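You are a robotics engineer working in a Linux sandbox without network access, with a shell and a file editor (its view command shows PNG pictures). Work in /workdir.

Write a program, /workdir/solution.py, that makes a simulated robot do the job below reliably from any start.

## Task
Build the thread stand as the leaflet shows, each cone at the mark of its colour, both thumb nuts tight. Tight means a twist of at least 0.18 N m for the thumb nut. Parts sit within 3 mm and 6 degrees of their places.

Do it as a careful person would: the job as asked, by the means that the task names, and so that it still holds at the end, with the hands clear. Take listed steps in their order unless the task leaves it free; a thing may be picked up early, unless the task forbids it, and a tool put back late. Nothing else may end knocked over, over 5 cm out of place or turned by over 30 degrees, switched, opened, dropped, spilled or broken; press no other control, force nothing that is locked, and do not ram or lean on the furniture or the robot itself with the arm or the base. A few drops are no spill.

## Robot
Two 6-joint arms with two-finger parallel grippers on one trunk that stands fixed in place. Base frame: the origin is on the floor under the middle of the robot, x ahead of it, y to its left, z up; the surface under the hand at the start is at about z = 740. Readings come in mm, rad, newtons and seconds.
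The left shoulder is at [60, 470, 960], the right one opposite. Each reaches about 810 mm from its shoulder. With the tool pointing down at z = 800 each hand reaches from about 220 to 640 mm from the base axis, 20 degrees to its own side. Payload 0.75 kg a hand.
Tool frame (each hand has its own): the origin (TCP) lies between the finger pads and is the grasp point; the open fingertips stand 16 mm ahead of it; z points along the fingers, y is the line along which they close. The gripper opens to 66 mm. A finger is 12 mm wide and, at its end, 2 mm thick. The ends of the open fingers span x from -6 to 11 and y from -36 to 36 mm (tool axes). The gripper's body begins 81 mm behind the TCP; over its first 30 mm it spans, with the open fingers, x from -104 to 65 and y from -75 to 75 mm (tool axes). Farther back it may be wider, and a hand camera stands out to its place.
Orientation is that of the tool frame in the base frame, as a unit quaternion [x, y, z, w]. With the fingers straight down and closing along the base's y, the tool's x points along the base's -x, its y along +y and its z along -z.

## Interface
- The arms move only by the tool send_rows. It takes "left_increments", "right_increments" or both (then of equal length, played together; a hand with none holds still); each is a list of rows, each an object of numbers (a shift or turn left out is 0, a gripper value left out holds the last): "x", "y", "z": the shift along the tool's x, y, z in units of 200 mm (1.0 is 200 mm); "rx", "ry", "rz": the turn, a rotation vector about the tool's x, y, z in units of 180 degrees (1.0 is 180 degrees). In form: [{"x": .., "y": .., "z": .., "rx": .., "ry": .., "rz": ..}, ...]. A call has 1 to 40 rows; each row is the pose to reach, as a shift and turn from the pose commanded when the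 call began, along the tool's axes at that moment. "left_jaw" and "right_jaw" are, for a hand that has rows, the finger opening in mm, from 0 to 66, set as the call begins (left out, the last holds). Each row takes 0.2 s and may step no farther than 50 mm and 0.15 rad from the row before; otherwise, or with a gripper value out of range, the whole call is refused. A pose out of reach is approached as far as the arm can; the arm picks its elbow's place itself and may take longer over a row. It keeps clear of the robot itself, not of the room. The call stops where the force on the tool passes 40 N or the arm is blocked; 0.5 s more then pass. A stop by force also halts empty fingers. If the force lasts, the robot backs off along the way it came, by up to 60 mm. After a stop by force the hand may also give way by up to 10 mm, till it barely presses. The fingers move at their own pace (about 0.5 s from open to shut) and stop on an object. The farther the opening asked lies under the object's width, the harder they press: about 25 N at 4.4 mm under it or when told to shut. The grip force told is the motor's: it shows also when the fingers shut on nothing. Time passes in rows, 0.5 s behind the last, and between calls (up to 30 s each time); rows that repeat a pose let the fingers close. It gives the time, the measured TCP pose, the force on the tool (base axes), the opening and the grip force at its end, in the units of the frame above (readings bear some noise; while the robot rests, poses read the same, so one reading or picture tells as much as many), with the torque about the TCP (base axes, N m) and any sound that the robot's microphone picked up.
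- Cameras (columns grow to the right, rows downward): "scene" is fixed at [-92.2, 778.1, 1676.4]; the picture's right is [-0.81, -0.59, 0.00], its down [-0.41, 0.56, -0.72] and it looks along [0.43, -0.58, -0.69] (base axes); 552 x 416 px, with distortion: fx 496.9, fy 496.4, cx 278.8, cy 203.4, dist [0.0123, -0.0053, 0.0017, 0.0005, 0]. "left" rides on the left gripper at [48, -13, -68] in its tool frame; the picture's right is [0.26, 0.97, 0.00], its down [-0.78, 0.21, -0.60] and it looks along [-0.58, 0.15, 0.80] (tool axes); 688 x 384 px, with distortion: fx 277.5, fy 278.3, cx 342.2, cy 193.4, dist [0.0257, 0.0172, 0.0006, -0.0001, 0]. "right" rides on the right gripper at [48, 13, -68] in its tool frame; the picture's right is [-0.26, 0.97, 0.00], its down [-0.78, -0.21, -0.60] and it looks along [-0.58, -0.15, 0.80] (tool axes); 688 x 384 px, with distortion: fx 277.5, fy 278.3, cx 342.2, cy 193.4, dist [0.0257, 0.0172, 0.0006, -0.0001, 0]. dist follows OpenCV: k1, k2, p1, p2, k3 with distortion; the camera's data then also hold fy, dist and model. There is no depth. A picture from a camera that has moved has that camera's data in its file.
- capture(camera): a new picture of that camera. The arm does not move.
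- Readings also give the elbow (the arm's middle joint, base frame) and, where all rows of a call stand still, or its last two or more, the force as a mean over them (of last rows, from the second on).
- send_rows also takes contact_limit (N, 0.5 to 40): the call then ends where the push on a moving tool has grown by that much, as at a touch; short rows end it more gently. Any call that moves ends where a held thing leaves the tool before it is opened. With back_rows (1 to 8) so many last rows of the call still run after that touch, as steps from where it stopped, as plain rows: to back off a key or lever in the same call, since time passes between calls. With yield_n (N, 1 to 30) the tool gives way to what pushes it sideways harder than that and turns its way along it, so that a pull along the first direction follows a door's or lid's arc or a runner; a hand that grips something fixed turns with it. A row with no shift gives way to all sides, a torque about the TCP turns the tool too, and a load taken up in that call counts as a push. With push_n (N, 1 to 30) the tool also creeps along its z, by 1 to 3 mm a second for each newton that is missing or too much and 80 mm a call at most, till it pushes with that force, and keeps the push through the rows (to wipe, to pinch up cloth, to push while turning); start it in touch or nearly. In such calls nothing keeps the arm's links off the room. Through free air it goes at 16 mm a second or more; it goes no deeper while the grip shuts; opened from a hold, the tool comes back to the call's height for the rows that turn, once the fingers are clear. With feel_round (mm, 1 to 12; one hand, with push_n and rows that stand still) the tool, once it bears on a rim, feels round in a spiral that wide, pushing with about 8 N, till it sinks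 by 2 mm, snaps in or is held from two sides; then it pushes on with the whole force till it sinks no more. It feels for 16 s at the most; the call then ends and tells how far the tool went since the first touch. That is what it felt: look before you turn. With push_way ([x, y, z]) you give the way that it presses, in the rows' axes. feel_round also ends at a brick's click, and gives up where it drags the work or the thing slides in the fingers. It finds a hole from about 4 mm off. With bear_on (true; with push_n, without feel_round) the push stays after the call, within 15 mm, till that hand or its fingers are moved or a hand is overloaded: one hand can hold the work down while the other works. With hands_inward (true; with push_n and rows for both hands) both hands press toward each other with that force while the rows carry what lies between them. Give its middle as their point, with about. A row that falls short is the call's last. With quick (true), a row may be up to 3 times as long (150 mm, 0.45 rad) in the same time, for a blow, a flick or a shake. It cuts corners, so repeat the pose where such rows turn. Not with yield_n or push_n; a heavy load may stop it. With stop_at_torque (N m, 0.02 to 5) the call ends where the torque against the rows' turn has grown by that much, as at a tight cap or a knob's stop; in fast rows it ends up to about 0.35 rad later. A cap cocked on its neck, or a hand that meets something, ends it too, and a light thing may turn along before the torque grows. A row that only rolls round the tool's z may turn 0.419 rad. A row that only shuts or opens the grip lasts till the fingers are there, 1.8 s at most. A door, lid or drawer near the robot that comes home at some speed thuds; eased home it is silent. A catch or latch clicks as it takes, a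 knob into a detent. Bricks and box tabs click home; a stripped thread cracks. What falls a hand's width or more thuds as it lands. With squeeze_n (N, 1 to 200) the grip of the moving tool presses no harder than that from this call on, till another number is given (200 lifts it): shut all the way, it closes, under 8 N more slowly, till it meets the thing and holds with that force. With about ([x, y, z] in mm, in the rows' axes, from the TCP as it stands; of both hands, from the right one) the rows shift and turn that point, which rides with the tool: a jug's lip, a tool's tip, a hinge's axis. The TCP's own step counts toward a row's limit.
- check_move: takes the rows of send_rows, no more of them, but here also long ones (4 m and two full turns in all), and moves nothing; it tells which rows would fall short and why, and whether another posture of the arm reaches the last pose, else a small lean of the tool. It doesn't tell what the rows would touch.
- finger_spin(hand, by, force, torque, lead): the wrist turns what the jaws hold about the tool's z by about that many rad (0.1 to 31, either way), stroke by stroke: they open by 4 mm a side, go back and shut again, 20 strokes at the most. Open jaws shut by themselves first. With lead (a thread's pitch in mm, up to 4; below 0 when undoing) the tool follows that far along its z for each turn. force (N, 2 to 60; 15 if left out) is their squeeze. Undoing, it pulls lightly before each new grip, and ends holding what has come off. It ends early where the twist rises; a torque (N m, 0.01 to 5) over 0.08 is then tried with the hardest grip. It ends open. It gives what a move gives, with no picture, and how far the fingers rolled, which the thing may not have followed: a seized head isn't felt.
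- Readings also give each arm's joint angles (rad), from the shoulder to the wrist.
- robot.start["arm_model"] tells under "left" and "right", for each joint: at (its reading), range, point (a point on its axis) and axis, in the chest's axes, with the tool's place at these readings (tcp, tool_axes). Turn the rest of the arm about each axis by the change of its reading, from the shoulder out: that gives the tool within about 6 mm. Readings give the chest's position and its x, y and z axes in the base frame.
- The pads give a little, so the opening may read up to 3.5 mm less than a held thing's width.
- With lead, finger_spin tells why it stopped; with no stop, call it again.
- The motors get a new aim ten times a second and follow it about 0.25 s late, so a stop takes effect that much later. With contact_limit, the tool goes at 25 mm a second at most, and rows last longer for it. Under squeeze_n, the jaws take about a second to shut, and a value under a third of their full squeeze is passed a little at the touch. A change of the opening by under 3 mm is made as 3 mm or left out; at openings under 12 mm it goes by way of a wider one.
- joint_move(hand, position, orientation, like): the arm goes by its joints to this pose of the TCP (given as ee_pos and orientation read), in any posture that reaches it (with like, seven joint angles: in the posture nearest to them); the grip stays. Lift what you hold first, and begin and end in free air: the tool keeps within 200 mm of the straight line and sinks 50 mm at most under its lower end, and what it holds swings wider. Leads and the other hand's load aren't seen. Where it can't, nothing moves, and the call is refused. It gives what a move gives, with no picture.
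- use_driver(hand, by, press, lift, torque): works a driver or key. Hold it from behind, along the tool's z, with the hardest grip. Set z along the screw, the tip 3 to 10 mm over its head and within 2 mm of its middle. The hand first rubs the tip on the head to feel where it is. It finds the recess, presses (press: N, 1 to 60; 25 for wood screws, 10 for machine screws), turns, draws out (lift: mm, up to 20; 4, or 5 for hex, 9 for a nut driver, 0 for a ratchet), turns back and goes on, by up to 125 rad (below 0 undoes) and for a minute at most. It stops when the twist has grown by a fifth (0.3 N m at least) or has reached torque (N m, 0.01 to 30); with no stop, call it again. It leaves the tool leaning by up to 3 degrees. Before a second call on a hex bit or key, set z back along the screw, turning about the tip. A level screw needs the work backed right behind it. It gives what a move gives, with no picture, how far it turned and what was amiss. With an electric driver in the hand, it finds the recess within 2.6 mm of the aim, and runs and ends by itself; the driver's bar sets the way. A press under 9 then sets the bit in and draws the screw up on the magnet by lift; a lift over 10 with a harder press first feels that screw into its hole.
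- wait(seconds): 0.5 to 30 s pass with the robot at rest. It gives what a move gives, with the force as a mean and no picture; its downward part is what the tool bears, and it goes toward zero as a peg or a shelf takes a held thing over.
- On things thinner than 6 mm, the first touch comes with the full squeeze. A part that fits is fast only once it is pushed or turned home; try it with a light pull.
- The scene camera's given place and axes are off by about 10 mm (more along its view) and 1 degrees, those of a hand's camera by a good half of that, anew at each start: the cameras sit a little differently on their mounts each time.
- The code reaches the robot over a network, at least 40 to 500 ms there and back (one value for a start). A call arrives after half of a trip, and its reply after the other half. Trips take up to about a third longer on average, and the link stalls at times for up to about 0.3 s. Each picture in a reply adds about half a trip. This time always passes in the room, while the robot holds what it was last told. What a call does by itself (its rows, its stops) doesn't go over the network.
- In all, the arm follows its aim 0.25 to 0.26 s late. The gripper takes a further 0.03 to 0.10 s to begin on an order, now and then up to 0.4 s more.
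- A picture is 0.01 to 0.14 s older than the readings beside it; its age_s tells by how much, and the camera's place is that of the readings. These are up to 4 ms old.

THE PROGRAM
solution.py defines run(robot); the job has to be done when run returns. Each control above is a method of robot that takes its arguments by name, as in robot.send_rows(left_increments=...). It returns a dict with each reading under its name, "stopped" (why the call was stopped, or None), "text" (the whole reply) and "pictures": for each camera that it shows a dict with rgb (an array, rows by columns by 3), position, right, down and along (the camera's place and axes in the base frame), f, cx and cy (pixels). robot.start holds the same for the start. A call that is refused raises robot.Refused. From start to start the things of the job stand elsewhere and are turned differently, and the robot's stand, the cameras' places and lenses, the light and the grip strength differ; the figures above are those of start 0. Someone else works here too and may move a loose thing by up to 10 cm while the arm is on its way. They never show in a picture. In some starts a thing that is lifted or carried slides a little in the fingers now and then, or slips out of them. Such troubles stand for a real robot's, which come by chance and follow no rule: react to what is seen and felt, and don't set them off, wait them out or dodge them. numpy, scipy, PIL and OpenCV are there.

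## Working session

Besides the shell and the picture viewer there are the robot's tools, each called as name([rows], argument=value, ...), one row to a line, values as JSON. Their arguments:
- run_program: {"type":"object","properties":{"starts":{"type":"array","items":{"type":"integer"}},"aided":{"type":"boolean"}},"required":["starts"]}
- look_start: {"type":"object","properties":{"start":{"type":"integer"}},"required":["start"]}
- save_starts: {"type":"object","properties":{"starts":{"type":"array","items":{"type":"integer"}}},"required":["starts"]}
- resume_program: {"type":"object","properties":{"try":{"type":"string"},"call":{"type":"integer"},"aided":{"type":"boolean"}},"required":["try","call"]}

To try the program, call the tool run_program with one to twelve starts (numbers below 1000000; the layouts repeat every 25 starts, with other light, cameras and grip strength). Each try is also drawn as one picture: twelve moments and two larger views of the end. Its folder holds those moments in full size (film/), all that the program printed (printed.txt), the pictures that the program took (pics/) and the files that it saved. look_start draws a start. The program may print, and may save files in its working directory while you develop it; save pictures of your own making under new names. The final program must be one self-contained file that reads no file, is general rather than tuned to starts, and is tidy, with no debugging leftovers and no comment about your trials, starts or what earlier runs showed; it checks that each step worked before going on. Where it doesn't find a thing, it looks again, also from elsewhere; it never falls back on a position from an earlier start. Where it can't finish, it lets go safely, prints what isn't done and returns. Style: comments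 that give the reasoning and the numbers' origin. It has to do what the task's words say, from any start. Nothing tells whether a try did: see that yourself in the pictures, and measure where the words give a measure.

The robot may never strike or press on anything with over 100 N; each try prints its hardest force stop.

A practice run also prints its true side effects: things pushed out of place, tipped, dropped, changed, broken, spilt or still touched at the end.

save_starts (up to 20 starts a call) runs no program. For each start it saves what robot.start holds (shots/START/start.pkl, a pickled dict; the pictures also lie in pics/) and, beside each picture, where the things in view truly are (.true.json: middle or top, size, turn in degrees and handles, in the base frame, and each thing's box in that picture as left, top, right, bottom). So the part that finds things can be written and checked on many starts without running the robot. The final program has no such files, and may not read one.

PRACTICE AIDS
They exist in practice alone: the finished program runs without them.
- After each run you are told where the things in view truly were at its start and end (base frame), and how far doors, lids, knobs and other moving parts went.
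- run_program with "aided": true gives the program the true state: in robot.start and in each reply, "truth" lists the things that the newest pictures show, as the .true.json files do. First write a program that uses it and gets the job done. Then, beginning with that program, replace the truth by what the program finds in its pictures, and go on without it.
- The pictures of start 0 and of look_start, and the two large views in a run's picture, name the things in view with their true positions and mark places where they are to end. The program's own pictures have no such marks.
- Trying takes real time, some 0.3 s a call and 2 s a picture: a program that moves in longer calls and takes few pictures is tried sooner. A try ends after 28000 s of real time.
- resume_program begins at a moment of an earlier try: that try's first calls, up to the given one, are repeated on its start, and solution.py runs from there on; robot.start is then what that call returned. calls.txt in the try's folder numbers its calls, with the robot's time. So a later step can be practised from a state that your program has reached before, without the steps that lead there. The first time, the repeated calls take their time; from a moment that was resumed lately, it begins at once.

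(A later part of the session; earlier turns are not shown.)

```bash
cd /workdir && cat tools/cal.py tools/dev.py tools/layouts.py tools/mont.py tools/off.py tools/e3.py; cat shots/0/pics/*scene.true.json | head -c 5000; ls shots/0/pics
```

```text
exec(open('/workdir/tools/off.py').read()); exec(open('/workdir/old/src0/c_vision.py').read())
from scipy.optimize import least_squares
KIND={'thread stand foot':'foot','square post':'post','cone dish':'dish','cone holder':'holder','thumb nut':'nut','binding thread cone':'cone','thread guide bar':'bar'}
def truth_things(tr):
    out=[]
    for t in tr:
        if t['name'] in KIND:
            k=KIND[t['name']]; out.append((k,pose((*t['centre'][:2],t['foot_top_z'][0]),turn(2,(t['yaw']+90)*DEG if k in('foot','bar','post') else 0.))))
    return out
class Group:
    def __init__(s,items): s.items=items
    def edges(s,eye):
        out=[]
        for i,(sh,T) in enumerate(s.items):
            P,tg,into,look,g=sh.edges(apply(inverse(T),eye)); out.append((apply(T,P),tg@T[:3,:3].T,into@T[:3,:3].T,look,g+1000*i))
        return [np.concatenate(a) for a in zip(*out)]
    def hides(s,eye,P,m):
        h=np.zeros(len(P),bool)
        for sh,T in s.items: I=inverse(T); h|=sh.hides(apply(I,eye),apply(I,P),m)
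        return h
def mask_fingers(view,M,gap):
    I=inverse(M); m=np.ones_like(view.clear)
    for w in(1,-1):
        g=gap/2
        pts=np.array([(0.7,g,16),(10.6,g,16),(10.6,g+1.9,16),(18,g+19,-23),(19,g+60,-24),(-30,g+90,-60),(-30,g+8,-66)])*(1,w,1)
        P=np.vstack([np.linspace(a,b,12) for a,b in zip(pts,np.roll(pts,-1,0))])
        cv2.fillPoly(m,[np.clip(view.pixels(apply(I,P)),-3000,3000).round().astype(np.int32)],0)
    view.clear=cv2.erode(m,np.ones((9,9),np.uint8))
def draw(pic,fits):
    im=pic['rgb'][:,:,::-1].copy()
    for f in fits:
        if f is None: continue
        for p,w in zip(f.samples.uv,f.found): cv2.circle(im,tuple((p*16).astype(int)),12,(255,0,0) if w>.4 else (0,0,255),-1,cv2.LINE_AA,4)
    return im
MC=np.diag([3.5,3.5,6.5,.011,.011,.015])**2
def load(run):
    log=pickle.load(open(f'/workdir/runs/{run}/log.pkl','rb')); out=[]; last={}
    for l in log:
        if l[0]=='go': last=l[4]
        if l[0]=='snap' and l[1]!='scene': out.append(dict(side=l[1],pic=l[4]['pictures'][l[1]],o=last,cmd=pose(l[2],l[3]),truth=l[4]['truth']))
    return out
if __name__=='__main__':
  for run in sys.argv[1:]:
    shots=load(run); st=int(run.split('start')[1]); s0=pickle.load(open(f'/workdir/shots/{st}/start.pkl','rb'))
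    tr={}
    for c in ['scene','left','right']:
        for x in json.load(open(f'/workdir/shots/{st}/pics/000_{c}.true.json'))['things']: tr[tuple(x['centre'])]=x
    things=truth_things(tr.values()); G=Group([(make(k,D),T) for k,T in things]); Ms={}
    for side in('left','right'):
        fs=[]
        for sh in [s for s in shots if s['side']==side][:5]:
            M=mount(side); A=adjoint(M); f=View(sh['pic']).fit(make('fingers',D,66),inverse(M),A@MC@A.T); fs.append((f.support,untwist(inverse(M)@inverse(f.pose))))
        print(side,[round(f[0],2) for f in fs]); v=np.array([f[1] for f in fs]); print(np.median(v,0)*[1,1,1,57,57,57],v.std(0)*[1,1,1,57,57,57]); Ms[side]=M@twist(np.median(v,0))
    ims=[];prev={'left':np.eye(4),'right':np.eye(4)}
    for sh in shots:
        side=sh['side']; v=View(sh['pic']); mask_fingers(v,Ms[side],sh['o'][side+'_finger_gap']); read=campose(sh['pic'])@inverse(mount(side)); best=None; t=time.time()
        for E,sg in((prev[side],(3,.02)),(np.eye(4),(4,.06))):
            A=adjoint(read@E); f=v.fit(G,inverse(read@E@Ms[side]),A@np.diag([sg[0]]*3+[sg[1]]*3)**2@A.T)
            if f and(best is None or f.support>best.support): best=f
        f=best; true=inverse(f.pose)@inverse(Ms[side]); sh.update(read=read,true=true,M=Ms[side],support=f.support)
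        if f.support>.45: prev[side]=inverse(read)@true
        print(side,'%.2f %.0f'%(f.support,f.amount),untwist(inverse(read)@true)*[1,1,1,57.3,57.3,57.3],'%.2fs'%(time.time()-t)); ims.append(draw(sh['pic'],[f]))
    pickle.dump((shots,things),open(f'/workdir/v/{run}.pkl','wb'))
    cv2.imwrite('/workdir/v/a.png',mont([ims[i] for i in (0,3,6,9,19,22,25,28)],2,1.2))
import pickle,time
np.set_printoptions(precision=2, suppress=True, linewidth=170)
def canon(side,q7):
    s=-1 if side=='left' else 1
    return np.array([s*q7[0],q7[1],q7[3],s*q7[4],q7[5],s*q7[6]])
class H:
    def __init__(s,robot,side,log):
        s.r=robot; s.side=side; s.log=log; s.take(robot.start); s.cmd=s.T.copy()
    def take(s,o,tag=None):
        s.o=o; s.T=pose(o[s.side+'_ee_pos'],Rotation.from_quat(o[s.side+'_orientation']).as_matrix()); s.q=canon(s.side,o[s.side+'_joint angles'])
        if tag: s.log.append((tag,s.side,s.cmd.copy(),o))
        return o
    def jm(s,T,tag='jm'):
        o=s.r.joint_move(hand=s.side,position=[float(v) for v in T[:3,3]],orientation=[float(v) for v in Rotation.from_matrix(T[:3,:3]).as_quat()]); s.cmd=T.copy(); return s.take(o,tag)
    def play(s,Ts,tag='rows',jaw=None,**kw):
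        I=inverse(s.cmd); rows=[dict(zip(('x','y','z','rx','ry','rz'),map(float,untwist(I@T)/[200,200,200,np.pi,np.pi,np.pi]))) for T in Ts]
        if jaw is not None: kw[s.side+'_jaw']=jaw
        o=s.r.send_rows(**{s.side+'_increments':rows},**kw); s.cmd=Ts[-1].copy(); return s.take(o,tag)
    def go(s,T,tag='rows',step=30,hold=0,**kw):
        v=untwist(inverse(s.cmd)@T); n=int(max(1,np.ceil(np.linalg.norm(v[:3])/step),np.ceil(np.linalg.norm(v[3:])/.12)))
        return s.play([s.cmd@twist(v*k/n) for k in list(range(1,n+1))+[n]*hold],tag,**kw)
    def wait(s,t,tag='wait'): return s.take(s.r.wait(seconds=t),tag)
    def snap(s,cam=None):
        o=s.r.capture(camera=cam or s.side); s.log.append(('snap',cam or s.side,s.cmd.copy(),s.o,o)); return o
def run(robot):
    log=[('start',robot.start)]
    try: main(robot,log)
    except Exception:
        import traceback; print(traceback.format_exc()[-400:])
    pickle.dump(log,open('log.pkl','wb'))
exec(open('/workdir/tools/cal.py').read().split("if __name__")[0])
def layout(st):
    tr={}
    for c in ['scene','left','right']:
        for x in json.load(open(f'/workdir/shots/{st}/pics/000_{c}.true.json'))['things']: tr[tuple(x['centre'])]=x
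    return list(tr.values())
if __name__=='__main__':
    ims=[]
    for st in range(20):
        im=np.full((330,520,3),255,np.uint8); P=lambda x,y:(int((720-y)*.45),int((860-x)*.45))
        for sd in SHOULDER.values():
            for r in (598,692): cv2.circle(im,P(*sd[:2]),int(r*.45),(220,220,220),1)
        for t in layout(st):
            k=KIND.get(t['name'],'other'); x,y=t['centre'][:2]; col={'other':(0,0,255),'cone':(0,160,0),'dish':(200,100,0),'holder':(0,0,0),'nut':(200,0,200)}.get(k,(90,90,90))
            if k in('dish','holder','nut','cone'): cv2.circle(im,P(x,y),int(t['size'][0]/2*.45),col,1,cv2.LINE_AA)
            else:
                R=turn(2,t['yaw']*DEG)[:2,:2]; c=np.array([(1,1),(1,-1),(-1,-1),(-1,1)])*np.array(t['size'][:2])/2@R.T+(x,y); cv2.polylines(im,[np.array([P(*p) for p in c])],True,col,1,cv2.LINE_AA)
        cv2.line(im,P(245,700),P(245,-400),(0,100,200),1); ims.append(im)
        n={}
        for t in layout(st): n[KIND.get(t['name'],'o')]=n.get(KIND.get(t['name'],'o'),0)+1
        print(st,n,[(KIND[t['name']],round(min(np.hypot(t['centre'][0]-60,abs(t['centre'][1])-470),999))) for t in layout(st) if t['name'] in KIND and np.hypot(t['centre'][0]-60,abs(t['centre'][1])-470)>620])
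    cv2.imwrite('/workdir/v/a.png',mont(ims,4,1,[str(i) for i in range(20)]))
import sys, cv2, numpy as np
def mont(imgs, cols, scale=1.0, labels=None):
    h=max(i.shape[0] for i in imgs); w=max(i.shape[1] for i in imgs)
    rows=(len(imgs)+cols-1)//cols
    out=np.zeros((rows*h,cols*w,3),np.uint8)
    for k,i in enumerate(imgs):
        r,c=divmod(k,cols); out[r*h:r*h+i.shape[0],c*w:c*w+i.shape[1]]=i
    if scale!=1: out=cv2.resize(out,None,fx=scale,fy=scale,interpolation=cv2.INTER_CUBIC if scale>1 else cv2.INTER_AREA)
    if labels:
        for k,l in enumerate(labels):
            r,c=divmod(k,cols); cv2.putText(out,str(l),(int(c*w*scale)+4,int(r*h*scale)+16),0,0.5,(0,0,0),3);cv2.putText(out,str(l),(int(c*w*scale)+4,int(r*h*scale)+16),0,0.5,(0,255,255),1)
    return out
if __name__=='__main__':
    out=sys.argv[1]; cols=int(sys.argv[2]); sc=float(sys.argv[3])
    fs=sys.argv[4:]
    cv2.imwrite(out,mont([cv2.imread(f) for f in fs],cols,sc,[f.split('/')[-1][:-4] for f in fs]))
import sys,pickle,json,time
sys.path.insert(0,'/workdir/tools')
from mont import mont
exec(open('/workdir/old/src0/a_geometry.py').read()); exec(open('/workdir/old/src0/b_shapes.py').read()); exec(open('/workdir/tools/dims.py').read())
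np.set_printoptions(precision=2, suppress=True, linewidth=170)
def campose(pic):
    u,_,v=np.linalg.svd(np.array([pic['right'],pic['down'],pic['along']]).T); return pose(pic['position'],u@v)
def project(pic,P):
    z=np.maximum(P[:,2],1e-3); x,y=P[:,0]/z,P[:,1]/z; r=np.minimum(x*x+y*y,4); k1,k2,p1,p2,_=pic['dist']; f=1+k1*r+k2*r*r
    return np.c_[(x*f+2*p1*x*y+p2*(r+2*x*x))*pic['f']+pic['cx'],(y*f+p1*(r+2*y*y)+2*p2*x*y)*pic['fy']+pic['cy']]
def mount(side):
    s=1 if side=='right' else -1
    al=unit(np.array([-48,-13*s,68.])); ri=unit(np.array([-13*s,48,0.])); return pose((48,13*s,-68),np.array([ri,np.cross(al,ri),al]).T)
def profile(img,uv,n,look,W):
    t=np.arange(-W-1,W+1.1,0.5); tg=np.c_[-n[:,1],n[:,0]]; v=0
    for k in (-1,0,1):
        p=(uv[:,None]+t[None,:,None]*n[:,None]+k*tg[:,None]).astype(np.float32)
        v=v+cv2.remap(img,p[...,0],p[...,1],cv2.INTER_LINEAR,borderMode=cv2.BORDER_REPLICATE)/3
    g=(v[:,3:-1]-v[:,1:-3])
    r=np.where((look==0).all(1)[:,None],np.sqrt((g*g).mean(2)),(g*look[:,None]).sum(2))
    return t[2:-2],r
def peaks(t,r,sig):
    pk=np.zeros_like(r,bool); pk[:,1:-1]=(r[:,1:-1]>=r[:,:-2])&(r[:,1:-1]>r[:,2:])&(r[:,1:-1]>2)
    sc=np.where(pk,r/(np.abs(r)+8)*np.exp(-t**2/2/sig**2),0); k=np.clip(sc.argmax(1),1,len(t)-2); i=np.arange(len(r))
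    a,b,c=r[i,k-1],r[i,k],r[i,k+1]
    return t[k]+0.25*(a-c)/np.minimum(a-2*b+c,-1e-6),np.where(sc.max(1)>0,b/(np.abs(b)+8),0)
def seen(pic,shape,T):
    """T thing in camera"""
    eye=inverse(T)[:3,3]; P,tg,into,look,grp=shape.edges(eye)
    Pc=apply(T,P); uv=project(pic,Pc); d=unit(project(pic,apply(T,P+0.1*tg))-uv); n=np.c_[-d[:,1],d[:,0]]
    n*=np.sign(((project(pic,apply(T,P+0.1*into))-uv)*n).sum(1)+1e-12)[:,None]
    h,w=pic['rgb'].shape[:2]
    ok=~np.isnan(look[:,0])&(Pc[:,2]>15)&(uv[:,0]>3)&(uv[:,0]<w-4)&(uv[:,1]>3)&(uv[:,1]<h-4)&~shape.hides(eye,P,-0.4)
    return Pc,uv,n,look,grp,ok
def run(robot):
    log=[]
    L=Hand(robot,'left',log); R=Hand(robot,'right',log)
    rng=np.random.default_rng(int(L.p[0]*10))
    foot=[t for t in robot.start['truth'] if t['name']=='thread stand foot'][0]['centre']
    def v(H,p,lean,a,snap=True):
        if H.go(p,tool_R(a,lean),hold=1,step=45,ang=.14):
            if snap: H.snap()
            return True
    L.snap('scene')
    for H,O,s in ((L,R,1),(R,L,-1)):
        if s==1: v(O,[300,-330,1080],0,30,False)
        else: v(O,[300,350,1100],0,-20,False)
        v(H,[330,foot[1]+s*120,1050],0,0)
        n=0
        while n<13:
            tgt=np.array([foot[0],foot[1]+(rng.uniform(-100,160) if s==1 else rng.uniform(-230,-60)),760])
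            lean=rng.uniform(0,35); a=az(H.side,tgt)+rng.uniform(-60,60)
            z=rng.uniform(905,1040); Rt=tool_R(a,lean); d=Rt@np.array([-np.sin(.3),0,np.cos(.3)]); p=tgt-d*(z-760)/-d[2]
            if p[1]>foot[1]+110 and z<1000 or p[0]>450 or p[0]<230: continue
            qs=[ik(H.side,*x) for x in H.line(p,Rt)]
            if any(q is None or q[4]<.35 or q[1]>1.1 for q in qs): continue
            v(H,p,lean,a); n+=1
            if n%4==0 and z>960:
                v(H,p+[0,0,-25],lean,a); v(H,p,lean,a)
    L.snap('scene')
    pickle.dump([('start',robot.start)]+log,open('log.pkl','wb'))
{"time_s": 0.0, "things": [{"name": "thread stand foot", "centre": [437.0, 80.0, 797.0], "size": [410.0, 116.0, 115.0], "yaw": -89.0, "tilt": 0, "foot_top_z": [740.0, 855.0], "box": [243, 166, 335, 284]}, {"name": "square post", "centre": [546.0, 249.0, 866.0], "size": [16.0, 16.0, 237.0], "yaw": -96.0, "tilt": 0, "foot_top_z": [748.0, 985.0], "box": [180, 169, 201, 239]}, {"name": "square post", "centre": [605.0, 242.0, 866.0], "size": [16.0, 16.0, 237.0], "yaw": -96.0, "tilt": 0, "foot_top_z": [748.0, 985.0], "box": [163, 157, 185, 228]}, {"name": "cone dish", "centre": [323.0, -228.0, 750.0], "size": [108.0, 108.0, 21.0], "yaw": -86.0, "tilt": 0, "foot_top_z": [740.0, 761.0], "box": [353, 162, 390, 188]}, {"name": "cone holder", "centre": [693.0, 345.0, 757.0], "size": [30.0, 30.0, 34.0], "yaw": -140.0, "tilt": 0, "foot_top_z": [740.0, 774.0], "box": [120, 229, 134, 246]}, {"name": "binding thread cone", "centre": [591.0, 359.0, 824.0], "size": [94.0, 94.0, 168.0], "yaw": -97.0, "tilt": 0, "foot_top_z": [740.0, 908.0], "box": [129, 209, 157, 246]}, {"name": "cone dish", "centre": [468.0, -210.0, 750.0], "size": [108.0, 108.0, 21.0], "yaw": -80.0, "tilt": 0, "foot_top_z": [740.0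, 761.0], "box": [307, 147, 343, 171]}, {"name": "cone holder", "centre": [538.0, 19.0, 757.0], "size": [30.0, 30.0, 34.0], "yaw": 100.0, "tilt": 0, "foot_top_z": [740.0, 774.0], "box": [253, 182, 263, 198]}, {"name": "binding thread cone", "centre": [308.0, 452.0, 824.0], "size": [94.0, 94.0, 168.0], "yaw": 95.0, "tilt": 0, "foot_top_z": [740.0, 908.0], "box": [193, 303, 238, 379]}, {"name": "cone dish", "centre": [676.0, -267.0, 750.0], "size": [108.0, 108.0, 21.0], "yaw": 31.0, "tilt": 0, "foot_top_z": [740.0, 761.0], "box": [262, 115, 296, 136]}, {"name": "cone holder", "centre": [579.0, 168.0, 757.0], "size": [30.0, 30.0, 34.0], "yaw": 109.0, "tilt": 0, "foot_top_z": [740.0, 774.0], "box": [203, 208, 216, 224]}, {"name": "binding thread cone", "centre": [457.0, 363.0, 824.0], "size": [94.0, 94.0, 168.0], "yaw": 6.0, "tilt": 0, "foot_top_z": [740.0, 908.0], "box": [171, 238, 213, 310]}, {"name": "thread guide bar", "centre": [310.0, 89.0, 758.0], "size": [404.0, 24.0, 8.0], "yaw": -91.0, "tilt": 0, "foot_top_z": [754.0, 762.0], "box": [264, 194, 361, 301]}, {"name": "thumb nut", "centre": [596.0, -50.0, 749.0], "size": [28.0, 28.0, 19.0], "yaw": -114.0, "tilt": 0, "foot_top_z": [740.0, 759.0], "box": [252, 164, 262, 174]}, {"name": "thumb nut", "centre": [530.0, -49.0, 749.0], "size": [28.0, 28.0, 19.0], "yaw": 83.0, "tilt": 0, "foot_top_z": [740.0, 759.0], "box": [270, 174, 280, 184]}, {"name": "toothed pulley", "centre": [320.0, 645.0, 750.0], "size": [45.0, 45.0, 21.0], "yaw": -90.0, "tilt": 0, "foot_top_z": [740.0, 761.0]}]}000_left.json
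000_left.png
000_left.true.json
000_right.json
000_right.png
000_right.true.json
000_scene.json
000_scene.png
000_scene.true.json
```

View /workdir/start0/pics/000_scene.png

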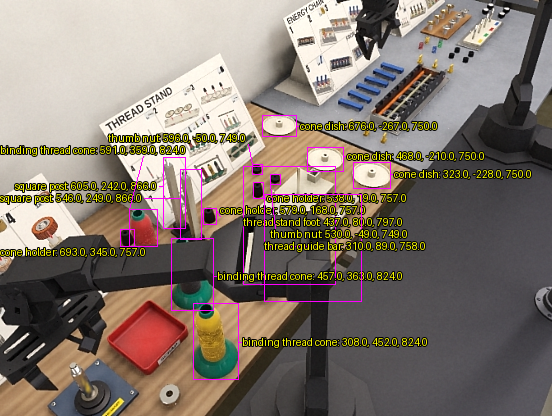

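```bash
cd /workdir && ls runs/003_start1 runs/003_start1/pics runs/004_start0/pics v | head -150; python tools/layouts.py; cp v/a.png v/layouts.png
```

```text
runs/003_start1:
calls.txt
film
film.png
log.pkl
pics
printed.txt
solution.py

runs/003_start1/pics:
000_left.json
000_left.png
000_right.json
000_right.png
000_scene.json
000_scene.png
002_left.json
002_left.png
004_left.json
004_left.png
006_left.json
006_left.png
009_left.json
009_left.png
011_left.json
011_left.png
013_left.json
013_left.png
015_left.json
015_left.png
019_left.json
019_left.png
022_left.json
022_left.png
023_scene.json
023_scene.png

runs/004_start0/pics:
000_left.json
000_left.png
000_right.json
000_right.png
000_scene.json
000_scene.png
001_scene.json
001_scene.png
003_right.json
003_right.png
005_right.json
005_right.png
008_right.json
008_right.png
010_right.json
010_right.png
012_right.json
012_right.png
014_right.json
014_right.png
017_right.json
017_right.png
019_right.json
019_right.png
021_right.json
021_right.png
024_right.json
024_right.png
026_right.json
026_right.png
028_right.json
028_right.png
030_right.json
030_right.png
033_right.json
033_right.png
035_right.json
035_right.png
037_right.json
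037_right.png
039_right.json
039_right.png
042_right.json
042_right.png
044_right.json
044_right.png
046_right.json
046_right.png
048_right.json
048_right.png
051_right.json
051_right.png
053_right.json
053_right.png
055_right.json
055_right.png
057_right.json
057_right.png
060_right.json
060_right.png
063_left.json
063_left.png
066_left.json
066_left.png
068_left.json
068_left.png
070_left.json
070_left.png
073_left.json
073_left.png
075_left.json
075_left.png
077_left.json
077_left.png
080_left.json
080_left.png
082_left.json
082_left.png
084_left.json
084_left.png
087_left.json
087_left.png
088_scene.json
088_scene.png

v:
004_start0.pkl
004_start0b.pkl
005_start0.pkl
005_start0b.pkl
005_start2.pkl
005_start2b.pkl
005_start5.pkl
005_start5b.pkl
005_start8.pkl
005_start8b.pkl
D.pkl
a.png
b.png
cal.txt
fing.pkl
fl.pkl
id.pkl
sfm.pkl
0 {'foot': 1, 'post': 2, 'dish': 3, 'holder': 3, 'cone': 3, 'bar': 1, 'nut': 2, 'o': 1} [('holder', 645), ('holder', 657), ('dish', 649), ('nut', 681), ('nut', 631)]
1 {'foot': 1, 'post': 2, 'dish': 3, 'holder': 3, 'cone': 3, 'bar': 1, 'nut': 2, 'o': 1} [('dish', 669), ('holder', 664), ('nut', 671)]
2 {'foot': 1, 'post': 2, 'dish': 3, 'holder': 3, 'cone': 3, 'bar': 1, 'nut': 2, 'o': 1} [('holder', 637), ('dish', 694), ('holder', 669), ('nut', 641), ('nut', 651)]
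3 {'foot': 1, 'post': 2, 'dish': 3, 'holder': 3, 'cone': 3, 'bar': 1, 'nut': 2, 'o': 1} [('dish', 681), ('nut', 658), ('nut', 659)]
4 {'foot': 1, 'post': 2, 'dish': 3, 'holder': 3, 'cone': 3, 'bar': 1, 'nut': 2, 'o': 1} [('holder', 622), ('dish', 636), ('holder', 704), ('nut', 624)]
5 {'foot': 1, 'post': 2, 'dish': 3, 'holder': 3, 'cone': 3, 'bar': 1, 'nut': 2, 'o': 1} [('cone', 629), ('holder', 642), ('nut', 655), ('nut', 699)]
6 {'foot': 1, 'post': 2, 'dish': 3, 'holder': 3, 'cone': 3, 'bar': 1, 'nut': 2, 'o': 1} [('holder', 682), ('dish', 637), ('holder', 653), ('nut', 669)]
7 {'foot': 1, 'post': 2, 'dish': 3, 'holder': 3, 'cone': 3, 'bar': 1, 'nut': 2, 'o': 1} [('holder', 648), ('dish', 665), ('nut', 638), ('nut', 683)]
8 {'foot': 1, 'post': 2, 'dish': 3, 'holder': 3, 'cone': 3, 'bar': 1, 'nut': 2, 'o': 1} [('holder', 643), ('dish', 673), ('holder', 677), ('nut', 640)]
9 {'foot': 1, 'post': 2, 'dish': 3, 'holder': 3, 'cone': 3, 'bar': 1, 'nut': 2, 'o': 1} [('holder', 652), ('holder', 692), ('holder', 667), ('nut', 624)]
10 {'foot': 1, 'post': 2, 'dish': 3, 'holder': 3, 'cone': 3, 'bar': 1, 'nut': 2, 'o': 1} [('holder', 674), ('dish', 668), ('holder', 643), ('nut', 655), ('nut', 627)]
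11 {'foot': 1, 'post': 2, 'dish': 3, 'holder': 3, 'cone': 3, 'bar': 1, 'nut': 2, 'o': 1} [('holder', 635), ('holder', 630), ('dish', 640), ('holder', 717), ('nut', 669)]
12 {'foot': 1, 'post': 2, 'dish': 3, 'holder': 3, 'cone': 3, 'bar': 1, 'nut': 2, 'o': 1} [('holder', 642), ('dish', 699), ('holder', 638), ('nut', 665), ('nut', 627)]
13 {'foot': 1, 'post': 2, 'dish': 3, 'holder': 3, 'cone': 3, 'bar': 1, 'nut': 2, 'o': 1} [('holder', 654), ('dish', 696), ('nut', 693), ('nut', 641)]
14 {'foot': 1, 'post': 2, 'dish': 3, 'holder': 3, 'cone': 3, 'bar': 1, 'nut': 2, 'o': 1} [('holder', 676), ('nut', 653), ('nut', 623)]
15 {'foot': 1, 'post': 2, 'dish': 3, 'holder': 3, 'cone': 3, 'bar': 1, 'nut': 2, 'o': 1} [('nut', 627), ('nut', 643)]
16 {'foot': 1, 'post': 2, 'dish': 3, 'holder': 3, 'cone': 3, 'bar': 1, 'nut': 2, 'o': 1} [('holder', 669), ('holder', 673), ('dish', 696), ('nut', 707), ('nut', 630)]
17 {'foot': 1, 'post': 2, 'dish': 3, 'holder': 3, 'cone': 3, 'bar': 1, 'nut': 2, 'o': 1} [('holder', 657), ('dish', 625), ('holder', 647), ('nut', 663), ('nut', 654)]
18 {'foot': 1, 'post': 2, 'dish': 3, 'holder': 3, 'cone': 3, 'bar': 1, 'nut': 2, 'o': 1} [('holder', 628), ('dish', 667), ('holder', 629), ('nut', 657), ('nut', 696)]
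19 {'foot': 1, 'post': 2, 'dish': 3, 'holder': 3, 'cone': 3, 'bar': 1, 'nut': 2, 'o': 1} [('holder', 622), ('cone', 648), ('holder', 658), ('holder', 676), ('nut', 651), ('nut', 621)]
```

View /workdir/v/layouts.png

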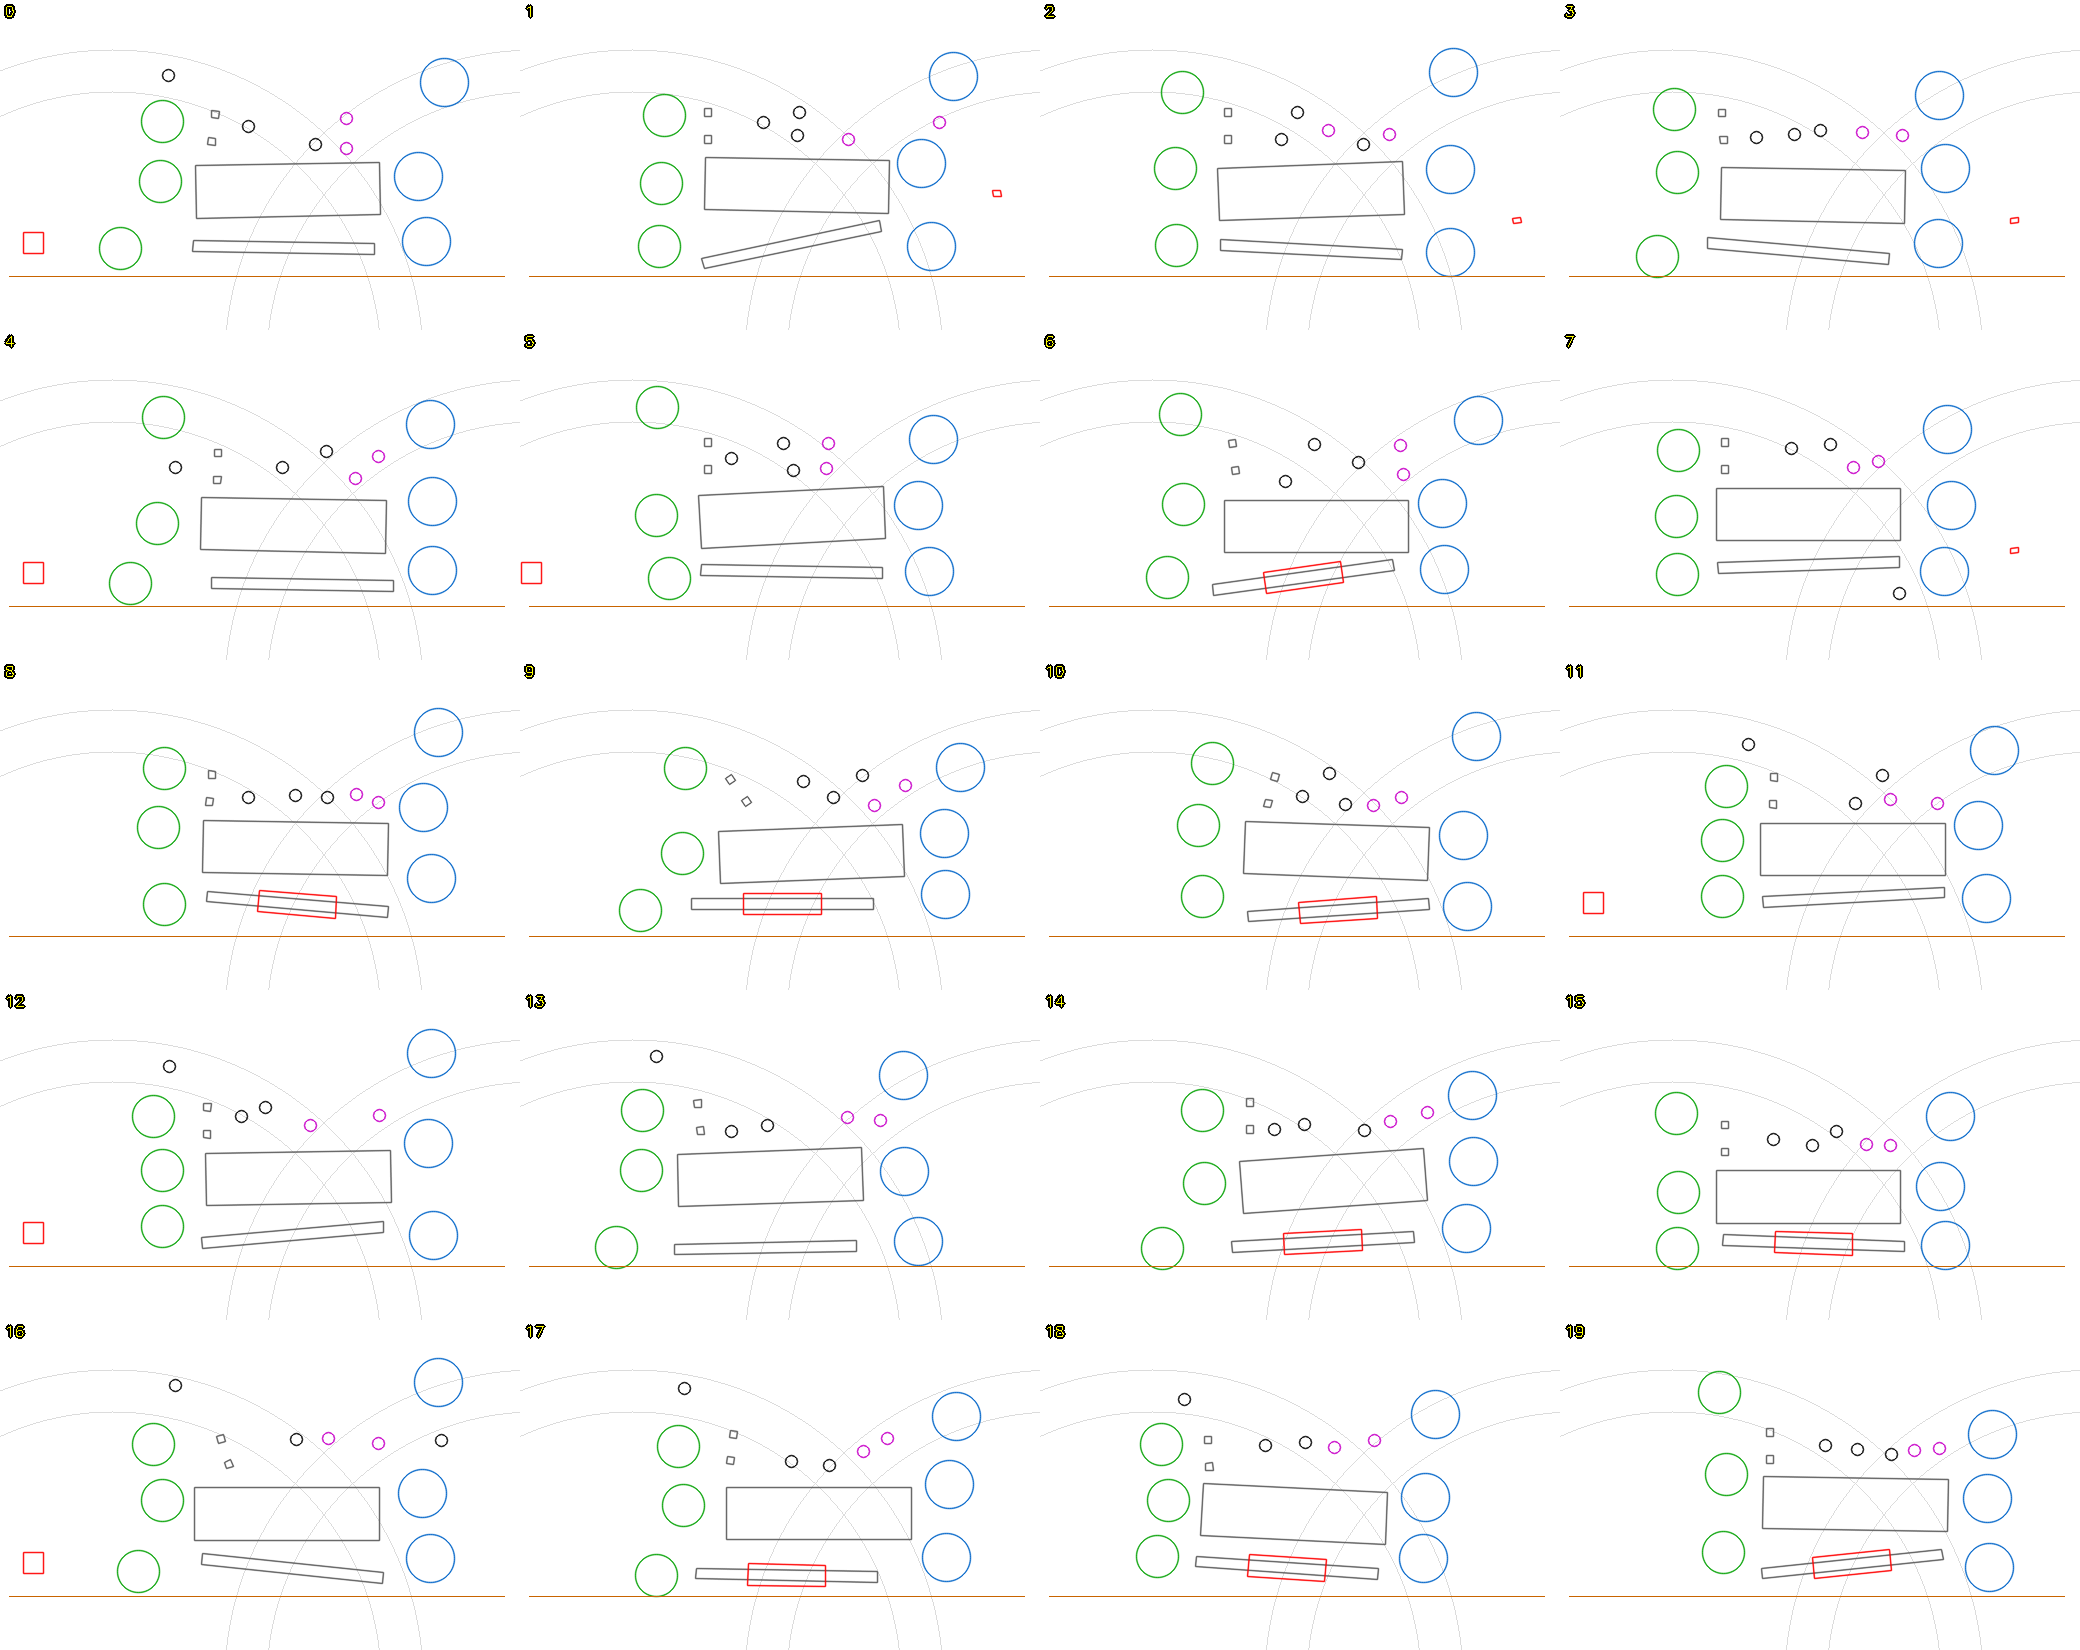

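```bash
cd /workdir && python tools/mont.py v/a.png 2 1.3 runs/003_start1/pics/00{2,4,6,9}_left.png runs/003_start1/pics/01{1,3,5,9}_left.png; cat runs/003_start1/printed.txt | head -30; head -20 runs/003_start1/calls.txt
```

```text
/workdir/runs/003_start1 ['.link', 'solution.py', 'printed.txt', 'pics'] True ['Refused', 'start']
left go [ 450.  100. 1060.] err [-4.5  1.6  4.5] [-0.59  0.16 -0.07] F [-4.4, 4.5, -2.1] gap 65.9 None [] t 1.6 real 1.5
time_s: 1.6
left_ee_pos: [445.5, 101.6, 1064.5]
left_orientation: [0.172, 0.976, -0.028, 0.128]
left_wrist_force: [-4.4, 4.5, -2.1]
left_wrist_torque: [0.05, 0.06, -0.02]
left_finger_gap: 65.9
left_gripper_force: 0.1
left_joint angles: [0.801, 0.48, 0.0, 0.892, -0.105, 1.529, 0.443]
left_elbow: [193.0, 332.0, 1198.9]
right_ee_pos: [411.7, -285.1, 1035.0]
right_orientation: [-0.002, 1.0, -0.004, -0.005]
right_wrist_force: [0.1, 0.6, -0.4]
right_wrist_torque: [0.01, -0.06, -0.01]
right_finger_gap: 65.9
right_gripper_force: 0.0
right_joint angles: [0.483, 0.138, 0.0, 1.482, -0.002, 1.536, 0.48]
right_elbow: [149.2, -422.9, 1249.0]
left joints allow a turn about the tool's z of: [3.491, -2.618]
chest position: [0.1, -0.1, 960.1]
chest axes: [[1.0, 0.0, 0.0], [0.0, 1.0, 0.0], [0.0, 0.0, 1.0]]
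{'stopped': None, 'time_s': 1.6, 'left_ee_pos': [445.5, 101.6, 1064.5], 'left_orientation': [0.172, 0.976, -0.028, 0.128], 'left_wrist_force': [-4.4, 4.5, -2.1], 'left_wrist_torque': [0.05, 0.06, -0.02], 'left_finger_gap': 65.9, 'left_gripper_force': 0.1, 'left_joint angles': [0.801, 0.48, 0.0, 0.892, -0.105, 1.529, 0.443], 'left_elbow': [193.0, 332.0, 1198.9], 'right_ee_pos': [411.7, -285.1, 1035.0], 'right_orientation': [-0.002, 1.0, -0.004, -0.005], 'right_wrist_force': [0.1, 0.6, -0.4], 'right_wrist_torque': [0.01, -0.06, -0.01], 'right_finger_gap': 65.9, 'right_gripper_force': 0.0, 'right_joint angles': [0.483, 0.138, 0.0, 1.482, -0.002, 1.536, 0.48], 'right_elbow': [149.2, -422.9, 1249.0], "left joints allow a turn about the tool's z of": [3.491, -2.618], 'chest position': [0.1, -0.1, 960.1], 'chest axes': [[1.0, 0.0, 0.0], [0.0, 1.0, 0.0], [0.0, 0.0, 1.0]], 'truth': [{'name': 'thread stand foot', 'centre': [448.0, 104.0, 797.0], 'size': [410.0, 116.0, 115.0], 'yaw': -91.0, 'tilt': 0, 'foot_top_z': [740.0, 855.0]}, {'name': 'square post', 'centre': [550.0, 303.0, 866.0], 'size': [16.0, 16.0, 237.0], 'yaw': -90.0, 'tilt': 0, 'foot_top_z': [748.0, 985.0]}, {'name': 'square post', 'centre': [610.0, 303.0, 866.0], 'size': [16.0, 16.0, 237.0], 'yaw': -90.0, 'tilt': 0, 'foot_top_z': [748.0, 985.0]}, {'name': 'cone dish', 'centre': [312.0, -195.0, 750.0], 'size': [108.0, 108.0, 21.0], 'yaw': 51.0, 'tilt': 0, 'foot_top_z': [740.0, 761.0]}, {'name': 'cone holder', 'centre': [559.0, 103.0, 757.0], 'size': [30.0, 30.0, 34.0], 'yaw': -8.0, 'tilt': 0, 'foot_top_z': [740.0, 774.0]}, {'name': 'binding thread cone', 'centre': [604.0, 399.0, 824.0], 'size': [94.0, 94.0, 168.0], 'yaw': -84.0, 'tilt': 0, 'foot_top_z': [740.0, 908.0]}, {'name': 'cone dish', 'centre': [497.0, -173.0, 750.0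], 'size': [108.0, 108.0, 21.0], 'yaw': -88.0, 'tilt': 0, 'foot_top_z': [740.0, 761.0]}, {'name': 'cone holder', 'centre': [587.0, 180.0, 757.0], 'size': [30.0, 30.0, 34.0], 'yaw': -175.0, 'tilt': 0, 'foot_top_z': [740.0, 774.0]}, {'name': 'binding thread cone', 'centre': [313.0, 411.0, 824.0], 'size': [94.0, 94.0, 168.0], 'yaw': 136.0, 'tilt': 0, 'foot_top_z': [740.0, 908.0]}, {'name': 'cone dish', 'centre': [690.0, -244.0, 750.0], 'size': [108.0, 108.0, 21.0], 'yaw': 95.0, 'tilt': 0, 'foot_top_z': [740.0, 761.0]}, {'name': 'cone holder', 'centre': [610.0, 98.0, 757.0], 'size': [30.0, 30.0, 34.0], 'yaw': 67.0, 'tilt': 0, 'foot_top_z': [740.0, 774.0]}, {'name': 'binding thread cone', 'centre': [453.0, 406.0, 824.0], 'size': [94.0, 94.0, 168.0], 'yaw': 3.0, 'tilt': 0, 'foot_top_z': [740.0, 908.0]}, {'name': 'thread guide bar', 'centre': [316.0, 116.0, 758.0], 'size': [404.0, 24.0, 8.0], 'yaw': -78.0, 'tilt': 0, 'foot_top_z': [754.0, 762.0]}, {'name': 'thumb nut', 'centre': [549.0, -10.0, 749.0], 'size': [28.0, 28.0, 19.0], 'yaw': -81.0, 'tilt': 0, 'foot_top_z': [740.0, 759.0]}, {'name': 'thumb nut', 'centre': [588.0, -212.0, 749.0], 'size': [28.0, 28.0, 19.0], 'yaw': 104.0, 'tilt': 0, 'foot_top_z': [740.0, 759.0]}, {'name': 'chain divider', 'centre': [430.0, -340.0, 755.0], 'size': [18.0, 12.0, 29.0], 'yaw': -88.0, 'tilt': 0, 'foot_top_z': [740.0, 769.0]}]}
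snap ['left'] real 1.3
taken
left go [ 560.  100. 1040.] err [-51.7  -0.6  16.6] [-1.02 -0.32 -4.5 ] F [-1.2, 2.2, -0.7] gap 65.9 None [] t 3.2 real 1.0
snap ['left'] real 1.0
left go [ 640.  170. 1030.] err [-125.8  -64.3   21.8] [-0.65 -0.01 -4.46] F [-1.4, 1.6, 0.2] gap 65.9 None [] t 4.3 real 0.7
snap ['left'] real 1.1
left go [ 640.   60. 1030.] err [-125.7   39.4   12.2] [ 1.69  9.63 -4.45] F [1.7, -1.5, 1.3] gap 65.9 None [] t 5.5 real 0.9
1 1.6 s send_rows
2 1.8 s capture
3 3.2 s send_rows
4 3.4 s capture
5 4.3 s send_rows
6 4.5 s capture
7 5.5 s send_rows
8 5.6 s capture
9 6.7 s send_rows
10 6.8 s capture
11 8.7 s send_rows
12 8.9 s capture
13 10.4 s send_rows
14 10.6 s capture
15 13.0 s send_rows
16 15.2 s send_rows
17 15.4 s capture
18 17.0 s send_rows
19 17.1 s capture
20 17.4 s capture
```

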